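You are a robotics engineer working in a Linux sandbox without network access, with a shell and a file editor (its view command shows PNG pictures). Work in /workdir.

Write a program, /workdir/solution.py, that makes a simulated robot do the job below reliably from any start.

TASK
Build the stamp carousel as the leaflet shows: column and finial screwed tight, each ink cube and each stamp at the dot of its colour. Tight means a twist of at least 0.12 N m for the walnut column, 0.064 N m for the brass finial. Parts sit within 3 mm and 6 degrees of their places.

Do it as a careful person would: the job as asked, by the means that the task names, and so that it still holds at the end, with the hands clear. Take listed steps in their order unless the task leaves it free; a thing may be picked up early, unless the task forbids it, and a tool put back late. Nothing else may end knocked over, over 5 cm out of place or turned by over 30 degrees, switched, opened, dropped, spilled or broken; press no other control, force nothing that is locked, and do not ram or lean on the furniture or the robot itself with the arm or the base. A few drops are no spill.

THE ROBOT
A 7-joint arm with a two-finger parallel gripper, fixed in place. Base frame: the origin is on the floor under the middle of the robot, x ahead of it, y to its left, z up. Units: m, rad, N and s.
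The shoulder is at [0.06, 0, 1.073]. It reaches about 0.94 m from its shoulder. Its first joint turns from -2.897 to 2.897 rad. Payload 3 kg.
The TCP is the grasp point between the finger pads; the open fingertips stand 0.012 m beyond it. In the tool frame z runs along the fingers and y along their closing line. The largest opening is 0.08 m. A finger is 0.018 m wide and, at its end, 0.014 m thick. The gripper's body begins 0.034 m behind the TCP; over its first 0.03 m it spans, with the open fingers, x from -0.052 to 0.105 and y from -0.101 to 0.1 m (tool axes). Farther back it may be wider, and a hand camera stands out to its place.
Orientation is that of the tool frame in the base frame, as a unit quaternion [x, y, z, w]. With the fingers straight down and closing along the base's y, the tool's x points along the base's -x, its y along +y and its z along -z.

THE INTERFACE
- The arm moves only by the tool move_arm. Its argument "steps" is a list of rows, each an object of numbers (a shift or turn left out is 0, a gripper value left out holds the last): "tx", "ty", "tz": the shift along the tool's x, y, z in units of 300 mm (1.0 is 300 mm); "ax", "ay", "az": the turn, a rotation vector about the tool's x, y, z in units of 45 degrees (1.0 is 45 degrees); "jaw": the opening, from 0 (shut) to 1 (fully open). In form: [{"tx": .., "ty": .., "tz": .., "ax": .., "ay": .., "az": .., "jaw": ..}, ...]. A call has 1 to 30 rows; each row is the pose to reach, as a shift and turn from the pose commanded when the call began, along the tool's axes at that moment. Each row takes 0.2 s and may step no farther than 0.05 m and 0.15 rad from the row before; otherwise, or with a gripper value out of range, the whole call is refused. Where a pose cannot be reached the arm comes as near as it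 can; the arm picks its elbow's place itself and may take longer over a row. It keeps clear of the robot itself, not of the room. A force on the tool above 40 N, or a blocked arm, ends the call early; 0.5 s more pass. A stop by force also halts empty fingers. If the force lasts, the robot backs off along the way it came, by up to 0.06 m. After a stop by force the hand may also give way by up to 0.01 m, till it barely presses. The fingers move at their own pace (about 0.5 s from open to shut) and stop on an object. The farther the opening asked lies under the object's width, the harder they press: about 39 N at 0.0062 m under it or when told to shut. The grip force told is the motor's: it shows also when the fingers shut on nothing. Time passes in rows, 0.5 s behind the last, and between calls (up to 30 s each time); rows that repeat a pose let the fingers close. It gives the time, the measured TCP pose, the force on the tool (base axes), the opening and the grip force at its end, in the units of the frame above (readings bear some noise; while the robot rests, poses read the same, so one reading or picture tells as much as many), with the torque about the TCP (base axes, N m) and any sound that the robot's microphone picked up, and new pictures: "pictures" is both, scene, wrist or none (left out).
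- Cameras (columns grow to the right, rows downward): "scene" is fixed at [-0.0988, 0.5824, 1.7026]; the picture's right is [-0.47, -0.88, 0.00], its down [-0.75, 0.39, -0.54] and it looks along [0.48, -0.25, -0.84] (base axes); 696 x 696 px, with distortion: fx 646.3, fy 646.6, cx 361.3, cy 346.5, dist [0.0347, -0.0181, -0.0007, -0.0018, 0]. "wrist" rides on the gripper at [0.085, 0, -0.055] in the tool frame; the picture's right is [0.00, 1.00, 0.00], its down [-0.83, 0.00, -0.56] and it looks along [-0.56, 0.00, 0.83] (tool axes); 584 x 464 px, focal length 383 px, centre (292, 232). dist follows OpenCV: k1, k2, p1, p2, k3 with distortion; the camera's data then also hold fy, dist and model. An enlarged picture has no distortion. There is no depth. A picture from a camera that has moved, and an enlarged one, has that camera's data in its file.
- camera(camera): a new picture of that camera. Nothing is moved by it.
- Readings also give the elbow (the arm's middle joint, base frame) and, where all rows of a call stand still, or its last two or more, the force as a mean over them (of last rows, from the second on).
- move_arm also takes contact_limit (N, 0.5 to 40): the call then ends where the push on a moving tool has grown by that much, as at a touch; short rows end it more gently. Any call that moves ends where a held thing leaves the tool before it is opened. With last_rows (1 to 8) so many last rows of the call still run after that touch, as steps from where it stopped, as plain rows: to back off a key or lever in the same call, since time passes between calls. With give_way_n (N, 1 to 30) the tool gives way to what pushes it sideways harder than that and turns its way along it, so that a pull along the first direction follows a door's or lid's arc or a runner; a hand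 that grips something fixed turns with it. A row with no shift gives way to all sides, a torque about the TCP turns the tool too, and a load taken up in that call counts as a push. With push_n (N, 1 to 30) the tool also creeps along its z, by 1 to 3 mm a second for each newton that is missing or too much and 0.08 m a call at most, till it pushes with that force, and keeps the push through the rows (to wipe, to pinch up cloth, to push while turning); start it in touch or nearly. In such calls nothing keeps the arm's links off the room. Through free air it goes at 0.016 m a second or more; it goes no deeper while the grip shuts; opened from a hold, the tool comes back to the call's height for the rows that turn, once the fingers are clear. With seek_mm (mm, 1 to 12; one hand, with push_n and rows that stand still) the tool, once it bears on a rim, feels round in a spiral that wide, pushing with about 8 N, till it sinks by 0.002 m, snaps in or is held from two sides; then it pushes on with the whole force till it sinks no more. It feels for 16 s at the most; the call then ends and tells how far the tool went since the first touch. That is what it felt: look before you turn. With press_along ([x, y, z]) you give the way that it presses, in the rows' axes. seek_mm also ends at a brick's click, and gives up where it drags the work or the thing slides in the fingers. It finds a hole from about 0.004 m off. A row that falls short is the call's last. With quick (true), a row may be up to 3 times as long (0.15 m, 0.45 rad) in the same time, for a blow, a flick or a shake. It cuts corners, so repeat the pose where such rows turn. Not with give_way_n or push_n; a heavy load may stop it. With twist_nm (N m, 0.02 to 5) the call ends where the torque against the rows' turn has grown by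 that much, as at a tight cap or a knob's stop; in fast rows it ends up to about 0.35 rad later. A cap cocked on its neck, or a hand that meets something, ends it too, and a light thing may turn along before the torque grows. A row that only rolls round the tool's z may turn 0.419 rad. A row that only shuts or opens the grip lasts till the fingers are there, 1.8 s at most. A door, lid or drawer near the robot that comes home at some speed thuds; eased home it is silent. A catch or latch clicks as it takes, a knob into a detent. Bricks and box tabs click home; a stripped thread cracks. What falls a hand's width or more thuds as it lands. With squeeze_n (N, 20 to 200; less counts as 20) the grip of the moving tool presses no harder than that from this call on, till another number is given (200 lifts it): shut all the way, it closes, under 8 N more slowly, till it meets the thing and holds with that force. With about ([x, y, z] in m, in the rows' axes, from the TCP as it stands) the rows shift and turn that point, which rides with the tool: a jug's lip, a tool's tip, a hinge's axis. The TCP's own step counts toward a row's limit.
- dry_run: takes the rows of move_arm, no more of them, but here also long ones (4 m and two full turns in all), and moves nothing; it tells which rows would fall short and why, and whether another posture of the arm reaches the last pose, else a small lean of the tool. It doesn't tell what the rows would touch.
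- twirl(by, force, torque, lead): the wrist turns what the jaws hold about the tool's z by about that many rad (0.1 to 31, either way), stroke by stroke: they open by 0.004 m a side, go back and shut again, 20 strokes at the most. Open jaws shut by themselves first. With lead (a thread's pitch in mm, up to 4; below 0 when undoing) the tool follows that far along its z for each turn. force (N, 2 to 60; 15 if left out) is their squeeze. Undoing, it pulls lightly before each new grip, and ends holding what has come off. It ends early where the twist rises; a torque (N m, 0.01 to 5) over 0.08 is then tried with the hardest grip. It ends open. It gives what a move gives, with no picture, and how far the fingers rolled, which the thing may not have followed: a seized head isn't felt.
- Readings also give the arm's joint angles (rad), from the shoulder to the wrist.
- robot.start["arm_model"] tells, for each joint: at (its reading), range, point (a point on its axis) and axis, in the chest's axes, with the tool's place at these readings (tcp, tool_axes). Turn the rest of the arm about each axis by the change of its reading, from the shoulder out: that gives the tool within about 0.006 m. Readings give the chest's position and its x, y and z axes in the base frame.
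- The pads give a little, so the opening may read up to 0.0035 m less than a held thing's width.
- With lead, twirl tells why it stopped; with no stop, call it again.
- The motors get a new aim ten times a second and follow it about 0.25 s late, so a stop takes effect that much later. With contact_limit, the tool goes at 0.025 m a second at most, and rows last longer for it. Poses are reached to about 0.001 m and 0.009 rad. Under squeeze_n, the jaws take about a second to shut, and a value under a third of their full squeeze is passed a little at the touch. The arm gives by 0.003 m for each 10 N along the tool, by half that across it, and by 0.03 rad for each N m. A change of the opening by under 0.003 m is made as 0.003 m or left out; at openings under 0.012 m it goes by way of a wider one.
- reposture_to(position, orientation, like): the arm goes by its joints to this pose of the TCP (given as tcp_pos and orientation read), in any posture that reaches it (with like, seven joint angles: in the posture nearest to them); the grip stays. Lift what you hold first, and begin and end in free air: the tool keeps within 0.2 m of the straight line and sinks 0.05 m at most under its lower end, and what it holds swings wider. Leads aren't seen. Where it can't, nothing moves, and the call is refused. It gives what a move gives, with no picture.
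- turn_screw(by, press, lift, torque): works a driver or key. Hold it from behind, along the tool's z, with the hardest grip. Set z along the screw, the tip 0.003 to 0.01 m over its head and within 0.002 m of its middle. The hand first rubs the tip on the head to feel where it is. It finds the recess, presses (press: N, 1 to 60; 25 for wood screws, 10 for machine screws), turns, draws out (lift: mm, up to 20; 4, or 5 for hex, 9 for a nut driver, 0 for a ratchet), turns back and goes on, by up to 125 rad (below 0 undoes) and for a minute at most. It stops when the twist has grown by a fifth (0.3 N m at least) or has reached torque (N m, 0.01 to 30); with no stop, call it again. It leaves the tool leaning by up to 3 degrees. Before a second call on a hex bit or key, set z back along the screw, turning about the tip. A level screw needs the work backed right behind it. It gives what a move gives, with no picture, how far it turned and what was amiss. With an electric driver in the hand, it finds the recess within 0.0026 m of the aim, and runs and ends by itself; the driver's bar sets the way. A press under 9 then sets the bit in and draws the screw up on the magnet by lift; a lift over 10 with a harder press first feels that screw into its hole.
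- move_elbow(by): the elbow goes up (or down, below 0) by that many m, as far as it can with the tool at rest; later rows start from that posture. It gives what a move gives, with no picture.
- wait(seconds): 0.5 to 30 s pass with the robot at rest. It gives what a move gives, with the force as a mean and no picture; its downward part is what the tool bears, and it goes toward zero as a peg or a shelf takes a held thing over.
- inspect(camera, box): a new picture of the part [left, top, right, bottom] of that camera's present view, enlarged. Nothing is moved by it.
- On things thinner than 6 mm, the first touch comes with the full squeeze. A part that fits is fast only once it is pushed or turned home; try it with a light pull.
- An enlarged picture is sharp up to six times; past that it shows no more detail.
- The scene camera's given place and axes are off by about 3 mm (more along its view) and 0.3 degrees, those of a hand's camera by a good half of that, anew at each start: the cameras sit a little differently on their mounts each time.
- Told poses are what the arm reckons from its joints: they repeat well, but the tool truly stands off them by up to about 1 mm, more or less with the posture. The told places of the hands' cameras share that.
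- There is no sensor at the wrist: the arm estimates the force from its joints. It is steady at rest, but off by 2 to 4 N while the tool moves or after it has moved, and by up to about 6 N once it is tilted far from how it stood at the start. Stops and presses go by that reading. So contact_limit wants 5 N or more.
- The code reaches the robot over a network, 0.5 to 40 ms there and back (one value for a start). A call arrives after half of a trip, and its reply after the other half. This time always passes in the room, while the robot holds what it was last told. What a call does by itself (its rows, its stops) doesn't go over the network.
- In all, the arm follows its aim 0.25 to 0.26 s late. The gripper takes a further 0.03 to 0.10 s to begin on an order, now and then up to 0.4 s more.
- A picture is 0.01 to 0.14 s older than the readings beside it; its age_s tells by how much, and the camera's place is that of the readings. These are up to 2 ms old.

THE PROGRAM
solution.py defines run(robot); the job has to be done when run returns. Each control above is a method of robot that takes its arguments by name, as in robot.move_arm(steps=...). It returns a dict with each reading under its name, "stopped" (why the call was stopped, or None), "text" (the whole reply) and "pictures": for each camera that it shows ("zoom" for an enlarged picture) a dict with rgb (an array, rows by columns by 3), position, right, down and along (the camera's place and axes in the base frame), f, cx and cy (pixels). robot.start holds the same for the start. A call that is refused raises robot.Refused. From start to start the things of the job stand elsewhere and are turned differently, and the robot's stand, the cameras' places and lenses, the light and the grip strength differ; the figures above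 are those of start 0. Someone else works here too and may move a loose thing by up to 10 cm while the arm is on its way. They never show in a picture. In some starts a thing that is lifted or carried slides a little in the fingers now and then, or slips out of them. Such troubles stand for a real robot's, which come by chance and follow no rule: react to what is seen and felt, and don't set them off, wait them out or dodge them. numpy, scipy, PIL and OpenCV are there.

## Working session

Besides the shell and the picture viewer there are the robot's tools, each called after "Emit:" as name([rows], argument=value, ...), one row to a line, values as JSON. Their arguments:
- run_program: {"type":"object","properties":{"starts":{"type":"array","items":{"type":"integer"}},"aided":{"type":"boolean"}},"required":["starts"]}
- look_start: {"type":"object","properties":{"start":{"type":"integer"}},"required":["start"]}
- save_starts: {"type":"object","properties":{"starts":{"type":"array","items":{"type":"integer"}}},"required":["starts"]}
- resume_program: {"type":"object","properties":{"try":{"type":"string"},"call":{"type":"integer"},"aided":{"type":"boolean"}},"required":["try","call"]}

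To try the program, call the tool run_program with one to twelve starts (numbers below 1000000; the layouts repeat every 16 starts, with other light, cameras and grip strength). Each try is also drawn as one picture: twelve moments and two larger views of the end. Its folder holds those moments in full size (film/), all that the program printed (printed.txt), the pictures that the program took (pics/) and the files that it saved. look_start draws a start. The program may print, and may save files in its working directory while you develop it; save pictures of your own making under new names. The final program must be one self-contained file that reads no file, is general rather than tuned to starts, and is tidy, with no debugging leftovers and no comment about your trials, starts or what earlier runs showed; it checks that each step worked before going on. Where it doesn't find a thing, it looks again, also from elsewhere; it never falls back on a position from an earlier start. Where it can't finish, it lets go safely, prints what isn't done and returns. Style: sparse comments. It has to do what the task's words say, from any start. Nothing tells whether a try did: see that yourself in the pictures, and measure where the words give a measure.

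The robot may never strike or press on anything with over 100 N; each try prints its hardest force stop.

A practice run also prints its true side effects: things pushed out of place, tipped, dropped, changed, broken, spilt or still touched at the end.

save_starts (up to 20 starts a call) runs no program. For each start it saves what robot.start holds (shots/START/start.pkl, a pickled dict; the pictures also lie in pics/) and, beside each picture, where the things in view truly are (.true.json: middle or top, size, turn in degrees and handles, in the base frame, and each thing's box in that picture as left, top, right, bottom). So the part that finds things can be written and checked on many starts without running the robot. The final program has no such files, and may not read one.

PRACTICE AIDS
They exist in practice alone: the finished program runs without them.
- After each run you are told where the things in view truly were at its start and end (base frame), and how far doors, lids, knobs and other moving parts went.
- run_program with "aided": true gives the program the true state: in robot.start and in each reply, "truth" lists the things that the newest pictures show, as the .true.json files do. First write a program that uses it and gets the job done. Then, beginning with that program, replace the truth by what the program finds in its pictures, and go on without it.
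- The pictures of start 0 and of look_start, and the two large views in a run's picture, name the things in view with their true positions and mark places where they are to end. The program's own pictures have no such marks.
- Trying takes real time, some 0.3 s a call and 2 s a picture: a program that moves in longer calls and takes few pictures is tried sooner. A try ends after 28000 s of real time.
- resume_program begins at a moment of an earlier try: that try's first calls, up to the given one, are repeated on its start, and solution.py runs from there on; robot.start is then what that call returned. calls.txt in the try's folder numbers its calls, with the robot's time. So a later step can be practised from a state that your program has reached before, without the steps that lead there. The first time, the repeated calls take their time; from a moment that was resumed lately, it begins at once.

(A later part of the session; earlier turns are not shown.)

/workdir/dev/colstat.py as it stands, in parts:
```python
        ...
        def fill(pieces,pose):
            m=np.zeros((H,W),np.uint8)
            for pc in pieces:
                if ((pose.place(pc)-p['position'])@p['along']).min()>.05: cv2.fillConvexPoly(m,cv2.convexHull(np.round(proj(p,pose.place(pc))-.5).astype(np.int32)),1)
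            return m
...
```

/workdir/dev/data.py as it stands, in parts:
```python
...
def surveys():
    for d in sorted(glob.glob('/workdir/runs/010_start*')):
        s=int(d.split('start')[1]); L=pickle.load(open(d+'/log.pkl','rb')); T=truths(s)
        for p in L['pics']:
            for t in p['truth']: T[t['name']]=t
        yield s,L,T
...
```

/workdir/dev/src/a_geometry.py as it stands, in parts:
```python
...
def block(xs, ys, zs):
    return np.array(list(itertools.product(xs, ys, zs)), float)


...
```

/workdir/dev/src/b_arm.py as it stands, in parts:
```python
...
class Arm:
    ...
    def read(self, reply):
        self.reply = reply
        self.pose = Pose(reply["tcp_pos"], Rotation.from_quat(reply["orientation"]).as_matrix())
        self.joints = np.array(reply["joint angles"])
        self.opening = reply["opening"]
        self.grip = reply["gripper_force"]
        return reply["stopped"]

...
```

View /workdir/dev/t.png

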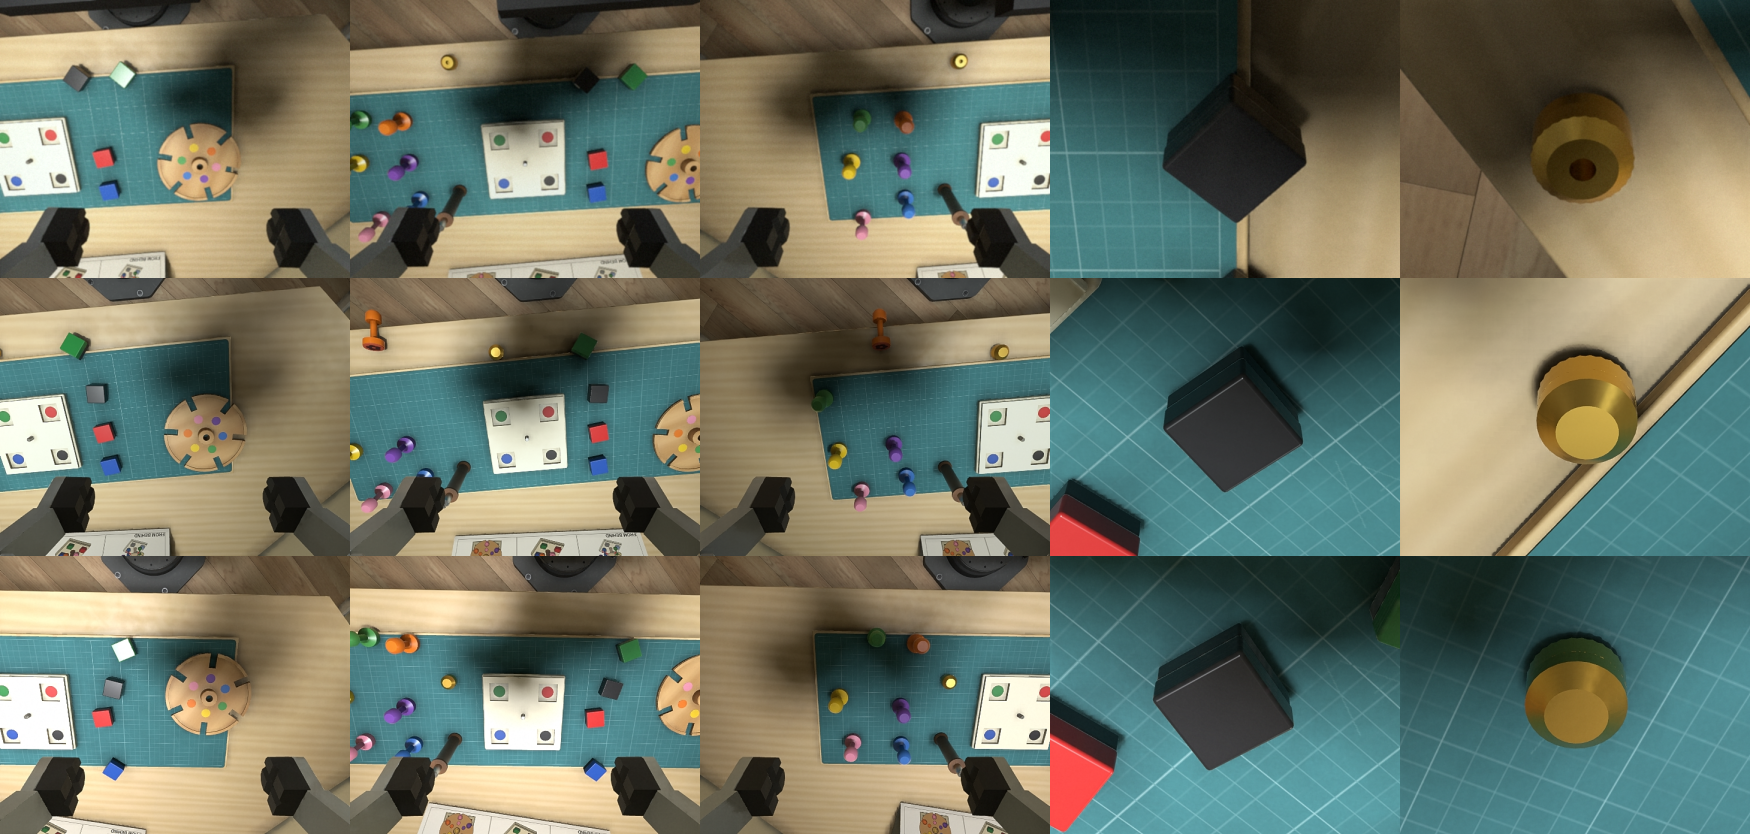

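```bash
cd /workdir; ls; ls dev dev/src; cat dev/src/a_geometry.py
```

```text
dev
pics
runs
shots
solution.py
start0
dev:
all.png
colstat.py
data.py
leaf.png
leaf.py
lib0.py
lib1.py
meas.py
meas2.py
meas3.py
src
survey_tail.py
t.png
t2.png
t3.png
t4.png
t5.png

dev/src:
a_geometry.py
b_arm.py
"""Builds the stamp carousel: ink cubes, column, wheel, finial and stamps, in the leaflet's order."""
import itertools

import cv2
import numpy as np
from scipy.spatial import ConvexHull
from scipy.spatial.transform import Rotation

MM = 1e-3
X, Y, Z = np.eye(3)
norm = np.linalg.norm


class Trouble(Exception):
    """A step did not work out; it may be tried again."""


# ---------------------------------------------------------------- geometry

def turn(vector):
    angle = norm(vector)
    if angle < 1e-12:
        return np.eye(3)
    x, y, z = np.asarray(vector) / angle
    k = np.array([[0, -z, y], [z, 0, -x], [-y, x, 0]])
    return np.eye(3) + np.sin(angle) * k + (1 - np.cos(angle)) * k @ k


def turn_vector(R):
    return Rotation.from_matrix(R).as_rotvec()


def unit(v):
    return v / (norm(v, axis=-1, keepdims=True) + 1e-12)


def angle_between(a, b):
    return np.arccos(np.clip(unit(a) @ unit(b), -1, 1))


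def swing(a, b):
    """The least turn vector that takes direction a to direction b."""
    return unit(np.cross(a, b)) * angle_between(a, b)


def wrap(angle, period=2 * np.pi):
    return (angle + period / 2) % period - period / 2


def heading(v):
    return np.arctan2(v[1], v[0])


def level(angle):
    return np.array([np.cos(angle), np.sin(angle), 0.0])


def tool_down(yaw):
    """Fingers straight down, with the tool's x (the camera's side) heading along yaw."""
    return turn(Z * yaw) @ np.diag([1.0, -1.0, -1.0])


class Pose:
    def __init__(self, p, R=None):
        self.p = np.array(p, float)
        self.R = np.eye(3) if R is None else R

    def __matmul__(self, other):
        return Pose(self.place(other.p), self.R @ other.R)

    def __add__(self, shift):
        return Pose(self.p + shift, self.R)

    def inverse(self):
        return Pose(-self.p @ self.R, self.R.T)

    def place(self, points):
        return self.p + points @ self.R.T

    def local(self, points):
        return (points - self.p) @ self.R

    def turned(self, vector, about):
        R = turn(vector)
        return Pose(about + R @ (self.p - about), R @ self.R)

    @property
    def axis(self):
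        return self.R[:, 2]

    @property
    def yaw(self):
        return heading(self.R[:, 0])

    @property
    def tilt(self):
        return angle_between(self.axis, Z)


# ---------------------------------------------------------------- shapes of the kit (in mm)

def ring(r, z, centre=(0, 0), n=36):
    a = np.arange(n) * 2 * np.pi / n
    return np.c_[centre[0] + r * np.cos(a), centre[1] + r * np.sin(a), np.full(n, z)]


def square(half, z, centre=(0, 0)):
    return np.array([(centre[0] + half * x, centre[1] + half * y, z) for x, y in ((1, 1), (-1, 1), (-1, -1), (1, -1))])


def lathe(*profile):
    return np.vstack([ring(r, z) for r, z in profile])


def block(xs, ys, zs):
    return np.array(list(itertools.product(xs, ys, zs)), float)


def closed(points):
    return np.vstack([points, points[:1]])


def along_line(line, spacing):
    """Evenly spaced points of a polyline, with its direction there."""
    length = np.r_[0, np.cumsum(norm(np.diff(line, axis=0), axis=1))]
    n = max(2, int(round(length[-1] / spacing)))
    at = (np.arange(n) + 0.5) * length[-1] / n
    i = np.clip(np.searchsorted(length, at) - 1, 0, len(line) - 2)
    direction = unit(line[i + 1] - line[i])
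    return line[i] + direction * (at - length[i])[:, None], direction


class Shape:
    """Convex pieces, and the creases and printed edges that show on them."""

    def __init__(self, pieces, creases=(), spacing=2.0):
        self.pieces = [piece * MM for piece in pieces]
        hulls = [ConvexHull(piece) for piece in self.pieces]
        self.planes = [np.unique(np.round(hull.equations, 6), axis=0) for hull in hulls]
        self.corners = np.vstack(self.pieces)
        low, high = self.corners.min(0), self.corners.max(0)
        self.middle = (low + high) / 2
        self.radius = norm(self.corners - self.middle, axis=1).max()
        lines = [along_line(line * MM, spacing * MM) for line in creases]
        self.creases = [np.vstack([line[k] for line in lines] + [np.zeros((0, 3))]) for k in (0, 1)]
        wires = np.vstack([self.corners] + [
            along_line(hull.points[pair], 4 * MM)[0]
            for hull in hulls for face in hull.simplices for pair in (face[:2], face[1:], face[::2])])
        self.skin = wires[np.unique(np.round(wires / (4 * MM)), axis=0, return_index=True)[1]]

    def gap(self, points):
        return np.min([(points @ planes[:, :3].T + planes[:, 3]).max(1) for planes in self.planes], axis=0)

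    def hides(self, points, eye, shrink=0.3 * MM):
        """Which of the points lie behind or inside the shape, as seen from the eye."""
        hidden = np.zeros(len(points), bool)
        for planes in self.planes:
            height = points @ planes[:, :3].T + planes[:, 3] + shrink
            slope = (eye - points) @ planes[:, :3].T
            at = -height / np.where(abs(slope) < 1e-12, 1e-12, slope)
            enters = np.where(slope < 0, at, 0).max(1)
            leaves = np.where(slope < 0, 1, at).min(1)
            hidden |= np.maximum(enters, 0) < np.minimum(leaves, 1)
        return hidden


def rings(*circles):
    return [closed(ring(r, z)) for r, z in circles]


def rounded_box(half, low, high, r):
    points = []
    for up, around in itertools.product(np.radians([0, 45, 90]), np.radians([0, 45, 90])):
        x, y = half - r + r * np.cos(up) * np.array([np.cos(around), np.sin(around)])
        rise = r * (1 - np.sin(up))
        points.append(block((-x, x), (-y, y), (low + rise, high - rise)))
    return np.unique(np.round(np.vstack(points), 6), axis=0)


RECESSES = [(44, 44), (-44, 44), (-44, -44), (44, -44)]
FOOT_TOP, RECESS_FLOOR, STUD_TOP = 18 * MM, 12.5 * MM, 30 * MM
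COLUMN_SHOULDER, COLUMN_TOP, FINIAL_SEAT = 95 * MM, 125 * MM, 116.3 * MM
WHEEL_DISC, WHEEL_RADIUS, STAMP_RADIUS, KNOB_UNDERSIDE = 5 * MM, 80 * MM, 60 * MM, 44 * MM


def foot_shape():
    slab = block((-75, 75), (-75, 75), (0, 12.4))
    bars = [(-72, -60.75), (-27.25, 27.25), (60.75, 72)]
    plate = [block(bar, (-72, 72), (12, 18)) for bar in bars] + [block((-72, 72), bar, (12, 18)) for bar in bars]
    creases = [closed(square(71.9, 18))]
    for centre in RECESSES:
        creases += [closed(square(16.75, 18, centre)), closed(ring(10.9, 12.6, centre))]
    return Shape([slab, *plate, lathe((4, 18), (4, 29), (2.9, 30))], creases, 3.0)


def wheel_shape():
    rim = np.radians(np.linspace(4.6, 55.4, 7))
    sector = [(79.6 * np.cos(a), 79.6 * np.sin(a)) for a in rim] + [(10.8, 6.25)]
    sector = np.array([(x, y, z) for x, y in sector for z in (0, 5)])
    notch = np.array([(73, 6.25, 5), (53, 6.25, 5), (53, -6.25, 5), (73, -6.25, 5)])
    pieces, creases = [lathe((53, 0), (53, 5)), lathe((15, 5), (15, 19), (14, 20))], rings((6.4, 20), (15, 5.1))
    for k in range(6):
        R = turn(Z * k * np.pi / 3)
        pieces.append(sector @ R.T)
        creases += [notch @ R.T, closed(ring(8.45, 5.2, (34, 0))) @ R.T]
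    return Shape(pieces, creases, 2.5)


SHAPES = {
    "foot": foot_shape(),
    "wheel": wheel_shape(),
    "cube": Shape([rounded_box(16, 10, 21, 1.5), rounded_box(15, 0, 11, 1.0)], [closed(square(15.4, 20.8))]),
    "stamp": Shape([lathe((16, 1), (16, 12), (5, 17)), lathe((5, 16), (5, 45)),
                    lathe((9, 44), (12, 47), (12, 58.5), (8, 64))], rings((16, 12), (5, 17), (8, 64))),
    "column": Shape([lathe((14, 0), (14, 4), (11, 7)), lathe((11, 6), (11, 89)), lathe((11, 88), (14, 92), (14, 95)),
                     lathe((6, 94), (6, 115), (4.5, 116.5)), lathe((3, 116), (3, 124), (2, 125))],
                    rings((14, 4), (14, 95), (6, 95), (6, 115))),
    "finial": Shape([lathe((12, 0), (13, 1.5), (13, 16), (8, 21))], rings((13, 16), (8, 21), (3.5, 0), (12, 0))),
    "peg": Shape([lathe((4, 0), (4, 13))]),
}
BOARD_HALF, BOARD_THICKNESS = np.array([380, 135]) * MM, 9 * MM


# ---------------------------------------------------------------- shape of the hand (tool frame, mm)

HAND_BODY = [block((-22, 22), (-103, 103), (-60, -34)), block((-31, 31), (-106, 106), (-118, -55)),
             block((-53, -28), (-18, 18), (-84, -44)), block((20, 85), (-10, 10), (-102, -68)),
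             block((76, 110), (-14, 14), (-85, -49)), block((-46, 46), (-95, 95), (-165, -110))]


def finger_blocks(opening):
    half = opening / 2 / MM
    parts = (((-9, 9), (0, 14.5), (-6, 12)), ((-10, 10), (3, 21), (-16, -6)), ((-11, 11), (8, 27), (-35, -16)))
    return [block(xs, side * (half + np.array(ys)), zs) for side in (-1, 1) for xs, ys, zs in parts]


def finger_shape(opening):
    half = opening / 2 / MM
    pieces = []
    for side in (-1, 1):
        pad = block((-9.3, 9.3), side * (half + np.array([0.6, 15])), (-6, 12.3))
        arm = np.vstack([block((-10, 10), side * (half + np.array([7, 15])), [-5]),
                         block((-11.5, 11.5), side * (half + np.array([13, 28])), (-35, -24))])
        pieces += [pad, arm]
    return Shape(pieces)
```

```bash
cd /workdir; cat dev/src/b_arm.py; cat dev/survey_tail.py; cat dev/data.py; cat dev/colstat.py
```

```text
# ---------------------------------------------------------------- the arm

class Chain:
    """The arm's kinematics, for planning with the elbow on top."""
    FREE = [0, 1, 3, 4, 5, 6]
    MARGIN = np.array([0.1, 0.1, 0.1, 0.07, 0.3, 0.15, 0.3])
    LEAST_BEND = 0.62

    def __init__(self, start):
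        model = start["arm_model"]
        chest = Pose(start["chest position"], np.array(start["chest axes"], float).T)
        self.at = np.array(model["at"])
        self.points = chest.place(np.array(model["point"]))
        self.axes = unit(np.array(model["axis"]) @ chest.R.T)
        self.tool = Pose(start["tcp_pos"], Rotation.from_quat(start["orientation"]).as_matrix())
        self.shoulder = self.points[0]
        self.low, self.high = np.array(model["range"]).T + np.outer([1, -1], self.MARGIN)
        self.low[3] = self.LEAST_BEND

    def forward(self, q):
        link, points, axes = Pose(np.zeros(3)), [], []
        for point, axis, change in zip(self.points, self.axes, q - self.at):
            points.append(link.place(point))
            axes.append(link.R @ axis)
            link = link.turned(axes[-1] * change, points[-1])
        return link @ self.tool, np.array(points), np.array(axes)

    def bearing(self, p):
        return heading(p - self.shoulder)

    def solve(self, pose, seed=None):
        """Joint angles for a tool pose, or None if it is not comfortably within reach."""
        wrist = pose.p - 0.21 * pose.axis
        if not 0.2 < norm(wrist - self.shoulder) < 0.81:
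            return None
        if seed is None:
            bearing = self.bearing(wrist)
            q = np.array([bearing, 0.4, 0, 1.9, 0, 0.8, wrap(bearing + np.pi - lean_and_yaw(pose.R)[1] + 0.8) - 0.8])
        else:
            q = np.array(seed)
            q[2] = 0
        for _ in range(30):
            tool, points, axes = self.forward(q)
            error = np.r_[pose.p - tool.p, 0.3 * turn_vector(pose.R @ tool.R.T)]
            if norm(error) < 5e-4:
                return q if np.all((self.low < q) & (q < self.high)) else None
            J = np.hstack([np.cross(axes, tool.p - points), 0.3 * axes]).T[:, self.FREE]
            step = J.T @ np.linalg.solve(J @ J.T + 1e-4 * np.eye(6), error)
            q[self.FREE] += step * min(1, 0.5 / abs(step).max())
            q[3] = max(q[3], self.LEAST_BEND - 0.08)
        return None


def lean_and_yaw(R):
    lean = swing(-Z, R[:, 2])
    return lean, heading(turn(-lean) @ R[:, 0])


def glide(a, b, yaw_hint=0.0, shift=0.045, angle=0.13):
    """Poses from a to b; of the ways round, the one whose change of yaw is nearest to the hint."""
    (lean_a, yaw_a), (lean_b, yaw_b) = lean_and_yaw(a.R), lean_and_yaw(b.R)
    change = yaw_hint + wrap(yaw_b - yaw_a - yaw_hint)
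    n = int(max(norm(b.p - a.p) / shift, (abs(change) + norm(lean_b - lean_a)) / angle)) + 1
    return [Pose(a.p + (b.p - a.p) * t, turn(lean_a + (lean_b - lean_a) * t) @ tool_down(yaw_a + change * t))
            for t in np.arange(1, n + 1) / n]


class Arm:
    FULL_OPENING = 0.08

    def __init__(self, robot):
        self.robot = robot
        self.chain = Chain(robot.start)
        self.read(robot.start)

    def read(self, reply):
        self.reply = reply
        self.pose = Pose(reply["tcp_pos"], Rotation.from_quat(reply["orientation"]).as_matrix())
        self.joints = np.array(reply["joint angles"])
        self.opening = reply["opening"]
        self.grip = reply["gripper_force"]
        return reply["stopped"]

    def follow(self, poses, opening=None, **options):
        """Runs through the poses; returns why the arm stopped early, if it did."""
        calls = -(-len(poses) // 30)
        size = -(-len(poses) // calls)
        for first in range(0, len(poses), size):
            rows = []
            for pose in poses[first:first + size]:
                step = self.pose.inverse() @ pose
                values = np.r_[step.p / 0.3, turn_vector(step.R) / (np.pi / 4)]
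                rows.append(dict(zip(("tx", "ty", "tz", "ax", "ay", "az"), map(float, values))))
                if opening is not None:
                    rows[-1]["jaw"] = float(min(opening / self.FULL_OPENING, 1))
            stopped = self.read(self.robot.move_arm(steps=rows, pictures="none", **options))
            if stopped:
                return stopped
            if norm(self.pose.p - poses[first:first + size][-1].p) > 0.012:
                return "fell short"
        return None

    def move(self, pose, shift=0.03, **options):
        return self.follow(glide(self.pose, pose, shift=shift), **options)

    def settle(self, pose, within=0.35 * MM):
        for _ in range(4):
            if norm(self.pose.p - pose.p) < within and norm(turn_vector(pose.R @ self.pose.R.T)) < 0.006:
                break
            stopped = self.move(pose)
            if stopped:
                return stopped
        return None

    def creep(self, pose, limit=6, shift=2 * MM):
        """A slow, straight move that ends at a touch."""
        return self.move(pose, shift=shift, contact_limit=limit)

    def set_jaws(self, opening):
        row = {"jaw": float(min(opening / self.FULL_OPENING, 1))}
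        self.read(self.robot.move_arm(steps=[row, row], pictures="none"))

    def raise_elbow(self):
        if abs(self.joints[2]) > 0.35:
            self.read(self.robot.move_elbow(by=0.3))


def run(robot):
    import pickle
    arm=Arm(robot); T={t['name']:t for t in robot.start['truth']}
    F=np.array(T['carousel foot']['centre']); C=np.array(T['walnut column']['centre']); Wh=np.array(T['notched wheel']['centre'])
    S=np.mean([t['centre'] for n,t in T.items() if 'stamp' in n],axis=0); d=unit((S-Wh)*[1,1,0]); n=np.cross(Z,d); n*=np.sign(n@F)
    mount=Pose([.085,0,-.0555],np.array([[0,1,0],[-.827,0,-.562],[-.562,0,.827]]).T)
    out=[]; LOG=open('log.txt','w')
    def go(pose):
        q=arm.chain.solve(pose)
        hint=wrap(arm.chain.bearing(pose.p)-arm.chain.bearing(arm.pose.p))-(q[6]-arm.joints[6])
        s=arm.follow(glide(arm.pose,pose,hint)); print(s,np.round(q,2),arm.joints,np.round((arm.pose.p-pose.p)*1e3,1),file=LOG); arm.raise_elbow(); print('   ',arm.joints,file=LOG)
    def pic(cam,box=None,tag=''):
        r=robot.inspect(camera=cam,box=box) if box else robot.camera(camera=cam)
        p=r['pictures']['zoom' if box else cam]; out.append(dict(tag=tag,cam=cam,pic=p,tool=(arm.pose.p,arm.pose.R),opening=arm.opening,truth=r['truth']))
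    def view(t,yaw,slant,dist):
        R=tool_down(yaw)@turn(Y*(np.radians(34.2)-slant)); return Pose(t-R@mount.axis*dist-R@mount.p,R)
    arm.raise_elbow()
    for s in (-.27,0,.27):
        t=F+d*s-n*.04
        for slant,dist in ((.3,.42),(.45,.42),(.6,.42),(.15,.42),(0,.42),(.75,.42)):
            v=view(t,heading(-n),slant,dist)
            if arm.chain.solve(v) is not None: go(v); pic('wrist',tag='survey'); break
        if s!=0: pic('scene',[0,0,696,696],'scene')
    for rel in (1.6,3.1,4.6,6.1):
        v=Pose(F*[1,1,0]+Z*.96,tool_down(arm.chain.bearing(F)+rel)); go(v); pic('wrist',tag='calib')
    for name,t in T.items():
        if not(t['tilt'] or 'finial' in name or 'black' in name or 'column' in name or 'wheel' in name): continue
        c=np.array(t['centre']); k=0
        for rel in (2.5,3.8,3.1,1.6,4.6):
            v=view(c+Z*0,arm.chain.bearing(c)+rel,.55,.30 if 'column' in name else .27)
            if arm.chain.solve(v) is None or k>1: continue
            go(v); k+=1; h=383*(SHAPES[name.split()[-1]].radius+.02)/.27
            pic('wrist',[int(292-h*1.26),int(232-h),int(292+h*1.26),int(232+h)],name)
    pickle.dump(dict(start=robot.start,pics=out),open('log.pkl','wb'))
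import pickle,glob,json,numpy as np,cv2
def truths(s):
    T={}
    for f in glob.glob(f'/workdir/shots/{s%16}/pics/*.true.json'):
        for t in json.load(open(f))['things']: T[t['name']]=t
    return T
def surveys():
    for d in sorted(glob.glob('/workdir/runs/010_start*')):
        s=int(d.split('start')[1]); L=pickle.load(open(d+'/log.pkl','rb')); T=truths(s)
        for p in L['pics']:
            for t in p['truth']: T[t['name']]=t
        yield s,L,T
def short(n):
    w=n.split(); return w[0]+' '+w[-1] if w[-1] in('cube','stamp') else w[-1]
import sys; sys.path[:0]=['/workdir','/workdir/dev']
from solution import *; from data import *
def proj(p,P):
    d=P-p['position']; z=d@p['along']; return np.c_[p['cx']+p['f']*(d@p['right'])/z,p['cy']+p['f']*(d@p['down'])/z]
S={}
for s,L,T in surveys():
    row=[]
    for e in L['pics']:
        if e['tag'] not in('survey','scene','calib'): continue
        p=e['pic']; im=cv2.GaussianBlur(p['rgb'],(0,0),.7).astype('f'); H,W=im.shape[:2]; M={}; allm=np.zeros((H,W),np.uint8)
        def fill(pieces,pose):
            m=np.zeros((H,W),np.uint8)
            for pc in pieces:
                if ((pose.place(pc)-p['position'])@p['along']).min()>.05: cv2.fillConvexPoly(m,cv2.convexHull(np.round(proj(p,pose.place(pc))-.5).astype(np.int32)),1)
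            return m
        for n,t in T.items():
            k=n.split()[-1]
            if k not in SHAPES: continue
            pose=Pose(t['centre'][:2]+[t['centre'][2]-t['size'][2]/2],turn(Z*np.radians(t['yaw']))); m=fill(SHAPES[k].pieces,pose); allm|=cv2.dilate(m,np.ones((15,15)))
            if t['tilt']: allm|=cv2.dilate(m,np.ones((55,55))); continue
            if k=='cube': m=fill([square(16,21)*MM],pose)
            if k=='column': m=fill(SHAPES[k].pieces[:3],pose)
            M[short(n)]=cv2.erode(m,np.ones((5,5)))
        b=T['teal craft board']; bp=Pose(b['centre'][:2]+[.749],turn(Z*np.radians(b['yaw'])))
        M['mat']=fill([block((-.36,.36),(-.12,.12),[0])],bp)&~allm
        M['wood']=fill([block((-.45,.45),(-.17,.22),[-.009])],bp)&~fill([block((-.39,.39),(-.145,.145),[0])],bp)&~allm
        if e['cam']=='wrist':
            for m in M.values(): m[325:]=0
        mat=np.median(im[M['mat']>0],axis=0); row.append(e['cam'][0]+' %d %.2f %.2f'%(mat[1],mat[0]/mat[1],mat[2]/mat[1]))
        g=np.array([.53,1,.98])/(mat/mat[1]); hsv=cv2.cvtColor(im*g.astype('f')/255,cv2.COLOR_RGB2HSV)
        for n,m in M.items():
            v=hsv[m>0]
            if len(v)>20: S.setdefault(n,[]).append(np.c_[v[np.random.choice(len(v),60)],np.full(60,mat[1]/255)])
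    print(s,' | '.join(row[:7]))
for n,v in S.items():
    v=np.vstack(v); h0=np.degrees(np.angle(np.exp(1j*np.radians(v[:,0])).mean()))%360; h=(v[:,0]-h0+180)%360-180+h0
    print('%-13s H'%n,np.percentile(h,[5,25,50,75,95]).round(0),'S',np.percentile(v[:,1],[5,25,50,75,95]).round(2),'V/mat',np.percentile(v[:,2]/v[:,3],[5,50,95]).round(2))
```

View /workdir/start0/pics/000_scene.png

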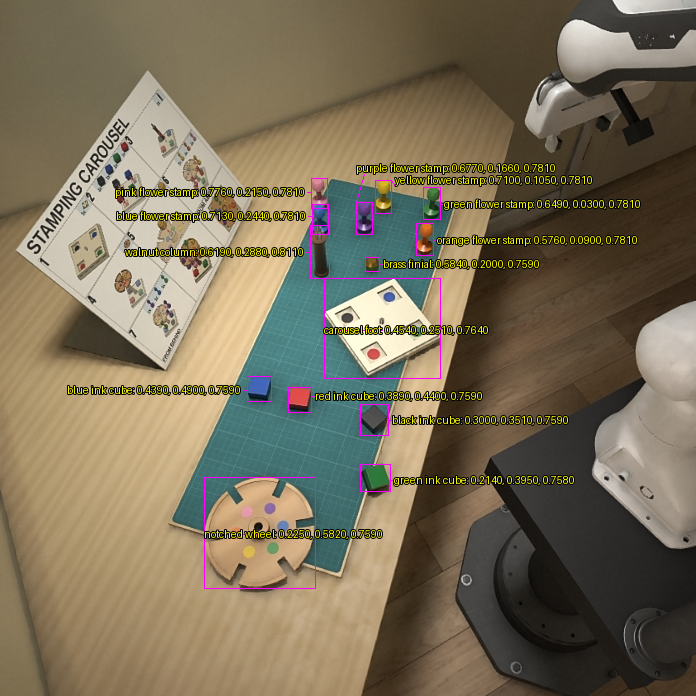

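```bash
cd /workdir; python - <<'E'
s=open('dev/colstat.py').read()
s=s.replace("        mat=np.median(","        if M['mat'].sum()<500: continue\n        mat=np.median(")
s=s.replace("M['mat']=fill([block((-.36,.36),(-.12,.12),[0])],bp)&~allm","M['mat']=fill([block((x,x+.06),(-.12,.12),[0]) for x in np.arange(-.36,.35,.06)],bp)&~allm")
open('dev/colstat.py','w').write(s)
E
python dev/colstat.py 2>&1 | tail -40; ls runs
```

```text
0 w 116 0.58 1.00 | s 118 0.62 1.00 | w 113 0.58 0.99 | w 99 0.58 1.00 | s 118 0.59 1.00 | w 116 0.58 1.00 | w 104 0.58 1.00
14 w 136 0.57 1.01 | s 134 0.50 1.09 | w 112 0.57 1.02 | w 125 0.58 1.02 | s 129 0.50 1.09 | w 125 0.57 1.02 | w 125 0.57 1.02
17 w 119 0.55 1.04 | s 129 0.59 1.02 | w 122 0.56 1.03 | w 107 0.56 1.04 | s 123 0.59 1.02 | w 122 0.55 1.03 | w 112 0.55 1.04
20 w 111 0.59 1.04 | s 110 0.58 1.05 | w 103 0.58 1.04 | w 109 0.59 1.04 | s 106 0.59 1.06 | w 112 0.58 1.04 | w 110 0.58 1.04
29 w 103 0.59 0.94 | s 106 0.57 0.98 | w 98 0.59 0.94 | w 91 0.59 0.95 | s 105 0.57 0.99 | w 104 0.59 0.93 | w 105 0.60 0.94
3 w 130 0.58 0.98 | s 113 0.59 1.00 | w 111 0.59 0.98 | w 109 0.59 0.99 | s 113 0.59 0.99 | w 112 0.58 0.99 | w 108 0.58 0.99
6 w 123 0.59 0.93 | s 132 0.60 0.95 | w 117 0.60 0.93 | w 124 0.60 0.93 | s 129 0.60 0.95 | w 131 0.60 0.93 | w 132 0.60 0.93
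9 w 145 0.59 1.05 | s 99 0.58 1.02 | w 131 0.58 1.05 | w 103 0.57 1.04 | s 93 0.58 1.02 | w 131 0.58 1.05 | w 124 0.58 1.05
foot          H [ 55.  71.  84.  99. 159.] S [0.09 0.13 0.15 0.21 0.37] V/mat [0.56 1.68 2.29]
black cube    H [ 45.  76. 140. 157. 178.] S [0.05 0.08 0.1  0.18 0.36] V/mat [0.11 0.42 1.03]
wheel         H [ 35.  41.  42.  45. 165.] S [0.25 0.39 0.43 0.46 0.58] V/mat [0.52 1.4  1.68]
mat           H [164. 176. 177. 178. 179.] S [0.44 0.46 0.47 0.48 0.52] V/mat [0.3  1.   1.18]
wood          H [45. 48. 51. 53. 58.] S [0.25 0.28 0.31 0.34 0.47] V/mat [0.5  1.43 1.77]
red cube      H [1. 2. 2. 3. 4.] S [0.5  0.65 0.72 0.74 0.76] V/mat [1.09 1.65 2.  ]
blue cube     H [212. 218. 219. 219. 220.] S [0.58 0.69 0.72 0.73 0.74] V/mat [1.11 1.5  1.9 ]
pink stamp    H [210. 343. 347. 358. 421.] S [0.11 0.23 0.29 0.34 0.48] V/mat [0.46 0.97 1.8 ]
orange stamp  H [ 24.  26.  28.  29. 108.] S [0.27 0.69 0.8  0.86 0.92] V/mat [0.42 0.78 1.89]
yellow stamp  H [ 49.  52.  54.  57. 145.] S [0.28 0.66 0.78 0.85 0.92] V/mat [0.47 0.99 1.76]
green stamp   H [ 97. 110. 120. 125. 163.] S [0.14 0.48 0.53 0.59 0.68] V/mat [0.28 0.57 1.74]
blue stamp    H [ 43. 198. 210. 212. 213.] S [0.18 0.44 0.6  0.67 0.78] V/mat [0.34 0.86 1.66]
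purple stamp  H [197. 249. 261. 265. 274.] S [0.19 0.41 0.47 0.5  0.53] V/mat [0.32 0.78 1.5 ]
column        H [ 34.  42.  59.  86. 158.] S [0.18 0.24 0.31 0.39 0.47] V/mat [0.22 0.33 0.94]
finial        H [ 42.  46.  49.  76. 119.] S [0.33 0.55 0.64 0.71 0.8 ] V/mat [0.49 0.85 1.9 ]
green cube    H [127. 130. 132. 135. 144.] S [0.17 0.48 0.58 0.63 0.67] V/mat [0.66 1.13 1.76]
002_start0
003_start15
004_start1
005_start2
006_start2
007_start2
008_start2
009_start1
010_start0
010_start14
010_start17
010_start20
010_start29
010_start3
010_start6
010_start9
```

```bash
cd /workdir; python - <<'E'
import sys; sys.path.insert(0,'dev')
from data import *
for s,L,T in surveys():
    print(s,[(p['tag'][:6],p['cam'][0],p['pic']['rgb'].shape[:2]) for p in L['pics']][:12], len(L['pics']))
    if s==0:
        print(L['start'].keys()); print({k:(v if k!='rgb' else v.shape) for k,v in L['start']['pictures']['scene'].items()})
        print({k:(v if k!='rgb' else v.shape) for k,v in L['pics'][0]['pic'].items()})
        for n,t in T.items(): print(n,{k:v for k,v in t.items() if k!='name'})
E
```

```text
0 [('survey', 'w', (464, 584)), ('scene', 's', (696, 696)), ('survey', 'w', (464, 584)), ('survey', 'w', (464, 584)), ('scene', 's', (696, 696)), ('calib', 'w', (464, 584)), ('calib', 'w', (464, 584)), ('calib', 'w', (464, 584)), ('calib', 'w', (464, 584)), ('green ', 'w', (464, 584)), ('green ', 'w', (464, 584)), ('black ', 'w', (464, 584))] 19
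dict_keys(['stopped', 'text', 'clock', 'tcp_pos', 'orientation', 'contact_force', 'torque', 'opening', 'gripper_force', 'joint angles', 'elbow', 'chest position', 'chest axes', 'truth', 'pictures', 'arm_model'])
{'position': array([-0.0988,  0.5824,  1.7026]), 'right': array([-0.4666, -0.8845,  0.    ]), 'down': array([-0.7456,  0.3933, -0.5379]), 'along': array([ 0.4758, -0.251 , -0.843 ]), 'f': 646.3, 'cx': 361.3, 'cy': 346.5, 'fy': 646.6, 'dist': array([ 0.0347, -0.0181, -0.0007, -0.0018,  0.    ]), 'model': 'radial', 'age_s': 0.09, 'rgb': (696, 696, 3)}
{'position': array([0.1456, 0.3194, 1.165 ]), 'right': array([-0.7193,  0.6948, -0.0014]), 'down': array([0.6631, 0.6871, 0.2967]), 'along': array([ 0.2071,  0.2125, -0.955 ]), 'f': 383.3, 'cx': 292.0, 'cy': 232.0, 'age_s': 0.028, 'rgb': (464, 584, 3)}
carousel foot {'centre': [0.454, 0.251, 0.764], 'size': [0.15, 0.15, 0.03], 'yaw': -87.0, 'tilt': 0, 'foot_top_z': [0.749, 0.779]}
red ink cube {'centre': [0.389, 0.44, 0.759], 'size': [0.032, 0.032, 0.021], 'yaw': -37.0, 'tilt': 0, 'foot_top_z': [0.749, 0.77]}
green ink cube {'centre': [0.214, 0.395, 0.758], 'size': [0.032, 0.032, 0.021], 'yaw': -93.0, 'tilt': 24, 'foot_top_z': [0.739, 0.777]}
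blue ink cube {'centre': [0.439, 0.49, 0.759], 'size': [0.032, 0.032, 0.021], 'yaw': -37.0, 'tilt': 0, 'foot_top_z': [0.749, 0.77]}
black ink cube {'centre': [0.3, 0.351, 0.759], 'size': [0.032, 0.032, 0.021], 'yaw': -76.0, 'tilt': 0, 'foot_top_z': [0.749, 0.77]}
notched wheel {'centre': [0.225, 0.582, 0.759], 'size': [0.16, 0.16, 0.02], 'yaw': 100.0, 'tilt': 0, 'foot_top_z': [0.749, 0.769]}
pink flower stamp {'centre': [0.776, 0.215, 0.781], 'size': [0.032, 0.032, 0.064], 'yaw': 172.0, 'tilt': 0, 'foot_top_z': [0.749, 0.813]}
orange flower stamp {'centre': [0.576, 0.09, 0.781], 'size': [0.032, 0.032, 0.064], 'yaw': 68.0, 'tilt': 0, 'foot_top_z': [0.749, 0.813]}
yellow flower stamp {'centre': [0.71, 0.105, 0.781], 'size': [0.032, 0.032, 0.064], 'yaw': -45.0, 'tilt': 0, 'foot_top_z': [0.749, 0.813]}
green flower stamp {'centre': [0.649, 0.03, 0.781], 'size': [0.032, 0.032, 0.064], 'yaw': 90.0, 'tilt': 0, 'foot_top_z': [0.749, 0.813]}
blue flower stamp {'centre': [0.713, 0.244, 0.781], 'size': [0.032, 0.032, 0.064], 'yaw': 27.0, 'tilt': 0, 'foot_top_z': [0.749, 0.813]}
purple flower stamp {'centre': [0.677, 0.166, 0.781], 'size': [0.032, 0.032, 0.064], 'yaw': 57.0, 'tilt': 0, 'foot_top_z': [0.749, 0.813]}
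walnut column {'centre': [0.619, 0.288, 0.811], 'size': [0.028, 0.028, 0.125], 'yaw': -45.0, 'tilt': 0, 'foot_top_z': [0.749, 0.874]}
brass finial {'centre': [0.584, 0.2, 0.759], 'size': [0.026, 0.026, 0.021], 'yaw': -98.0, 'tilt': 0, 'foot_top_z': [0.749, 0.77]}
teal craft board {'centre': [0.474, 0.334, 0.751], 'size': [0.76, 0.27, 0.022], 'yaw': -45.0, 'tilt': 0, 'foot_top_z': [0.74, 0.762]}
leaflet {'centre': [0.774, 0.54, 0.873], 'size': [0.42, 0.193, 0.265], 'yaw': -43.0, 'tilt': 0, 'foot_top_z': [0.74, 1.005]}
14 [('survey', 'w', (464, 584)), ('scene', 's', (696, 696)), ('survey', 'w', (464, 584)), ('survey', 'w', (464, 584)), ('scene', 's', (696, 696)), ('calib', 'w', (464, 584)), ('calib', 'w', (464, 584)), ('calib', 'w', (464, 584)), ('calib', 'w', (464, 584)), ('black ', 'w', (464, 584)), ('black ', 'w', (464, 584)), ('notche', 'w', (464, 584))] 17
17 [('survey', 'w', (464, 584)), ('scene', 's', (696, 696)), ('survey', 'w', (464, 584)), ('survey', 'w', (464, 584)), ('scene', 's', (696, 696)), ('calib', 'w', (464, 584)), ('calib', 'w', (464, 584)), ('calib', 'w', (464, 584)), ('calib', 'w', (464, 584)), ('green ', 'w', (464, 584)), ('green ', 'w', (464, 584)), ('black ', 'w', (464, 584))] 21
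20 [('survey', 'w', (464, 584)), ('scene', 's', (696, 696)), ('survey', 'w', (464, 584)), ('survey', 'w', (464, 584)), ('scene', 's', (696, 696)), ('calib', 'w', (464, 584)), ('calib', 'w', (464, 584)), ('calib', 'w', (464, 584)), ('calib', 'w', (464, 584)), ('black ', 'w', (464, 584)), ('black ', 'w', (464, 584)), ('notche', 'w', (464, 584))] 19
29 [('survey', 'w', (464, 584)), ('scene', 's', (696, 696)), ('survey', 'w', (464, 584)), ('survey', 'w', (464, 584)), ('scene', 's', (696, 696)), ('calib', 'w', (464, 584)), ('calib', 'w', (464, 584)), ('calib', 'w', (464, 584)), ('calib', 'w', (464, 584)), ('black ', 'w', (464, 584)), ('black ', 'w', (464, 584)), ('notche', 'w', (464, 584))] 19
3 [('survey', 'w', (464, 584)), ('scene', 's', (696, 696)), ('survey', 'w', (464, 584)), ('survey', 'w', (464, 584)), ('scene', 's', (696, 696)), ('calib', 'w', (464, 584)), ('calib', 'w', (464, 584)), ('calib', 'w', (464, 584)), ('calib', 'w', (464, 584)), ('green ', 'w', (464, 584)), ('green ', 'w', (464, 584)), ('black ', 'w', (464, 584))] 21
6 [('survey', 'w', (464, 584)), ('scene', 's', (696, 696)), ('survey', 'w', (464, 584)), ('survey', 'w', (464, 584)), ('scene', 's', (696, 696)), ('calib', 'w', (464, 584)), ('calib', 'w', (464, 584)), ('calib', 'w', (464, 584)), ('calib', 'w', (464, 584)), ('black ', 'w', (464, 584)), ('black ', 'w', (464, 584)), ('notche', 'w', (464, 584))] 17
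9 [('survey', 'w', (464, 584)), ('scene', 's', (696, 696)), ('survey', 'w', (464, 584)), ('survey', 'w', (464, 584)), ('scene', 's', (696, 696)), ('calib', 'w', (464, 584)), ('calib', 'w', (464, 584)), ('calib', 'w', (464, 584)), ('calib', 'w', (464, 584)), ('black ', 'w', (464, 584)), ('black ', 'w', (464, 584)), ('notche', 'w', (464, 584))] 17
```

```bash
cd /workdir; cat > dev/mont.py <<'E'
import cv2,numpy as np
def mont(ims,cols=3,size=(584,464),labels=None,path='/workdir/dev/t.png'):
    out=[]
    for i,im in enumerate(ims):
        im=np.ascontiguousarray(im)
        if im.ndim==2: im=np.dstack([im]*3)
        k=min(size[0]/im.shape[1],size[1]/im.shape[0]); im=cv2.resize(im.astype(np.uint8),None,fx=k,fy=k,interpolation=cv2.INTER_AREA if k<1 else cv2.INTER_CUBIC)
        c=np.zeros((size[1],size[0],3),np.uint8); c[:im.shape[0],:im.shape[1]]=im[:size[1],:size[0]]
        if labels: cv2.putText(c,str(labels[i]),(4,16),0,.5,(255,255,0),1,cv2.LINE_AA)
        out.append(c)
    while len(out)%cols: out.append(out[0]*0)
    cv2.imwrite(path,np.vstack([np.hstack(out[i:i+cols]) for i in range(0,len(out),cols)])[...,::-1])
E
python - <<'E'
import sys; sys.path.insert(0,'/workdir/dev')
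from data import *; from mont import *
ims=[];lab=[]
for s,L,T in surveys():
    if s in (3,14,9):
        for p in L['pics']:
            if p['tag']=='survey': ims.append(p['pic']['rgb']); lab.append(s)
mont(ims,3,labels=lab)
ims=[];lab=[]
for s,L,T in surveys():
    for p in L['pics']:
        if p['tag'] not in('survey','scene','calib') and s in (3,14,17): ims.append(p['pic']['rgb']); lab.append((s,p['tag']))
mont(ims,6,(292,232),labels=lab,path='/workdir/dev/t2.png')
E
```

```text
(no output)
```

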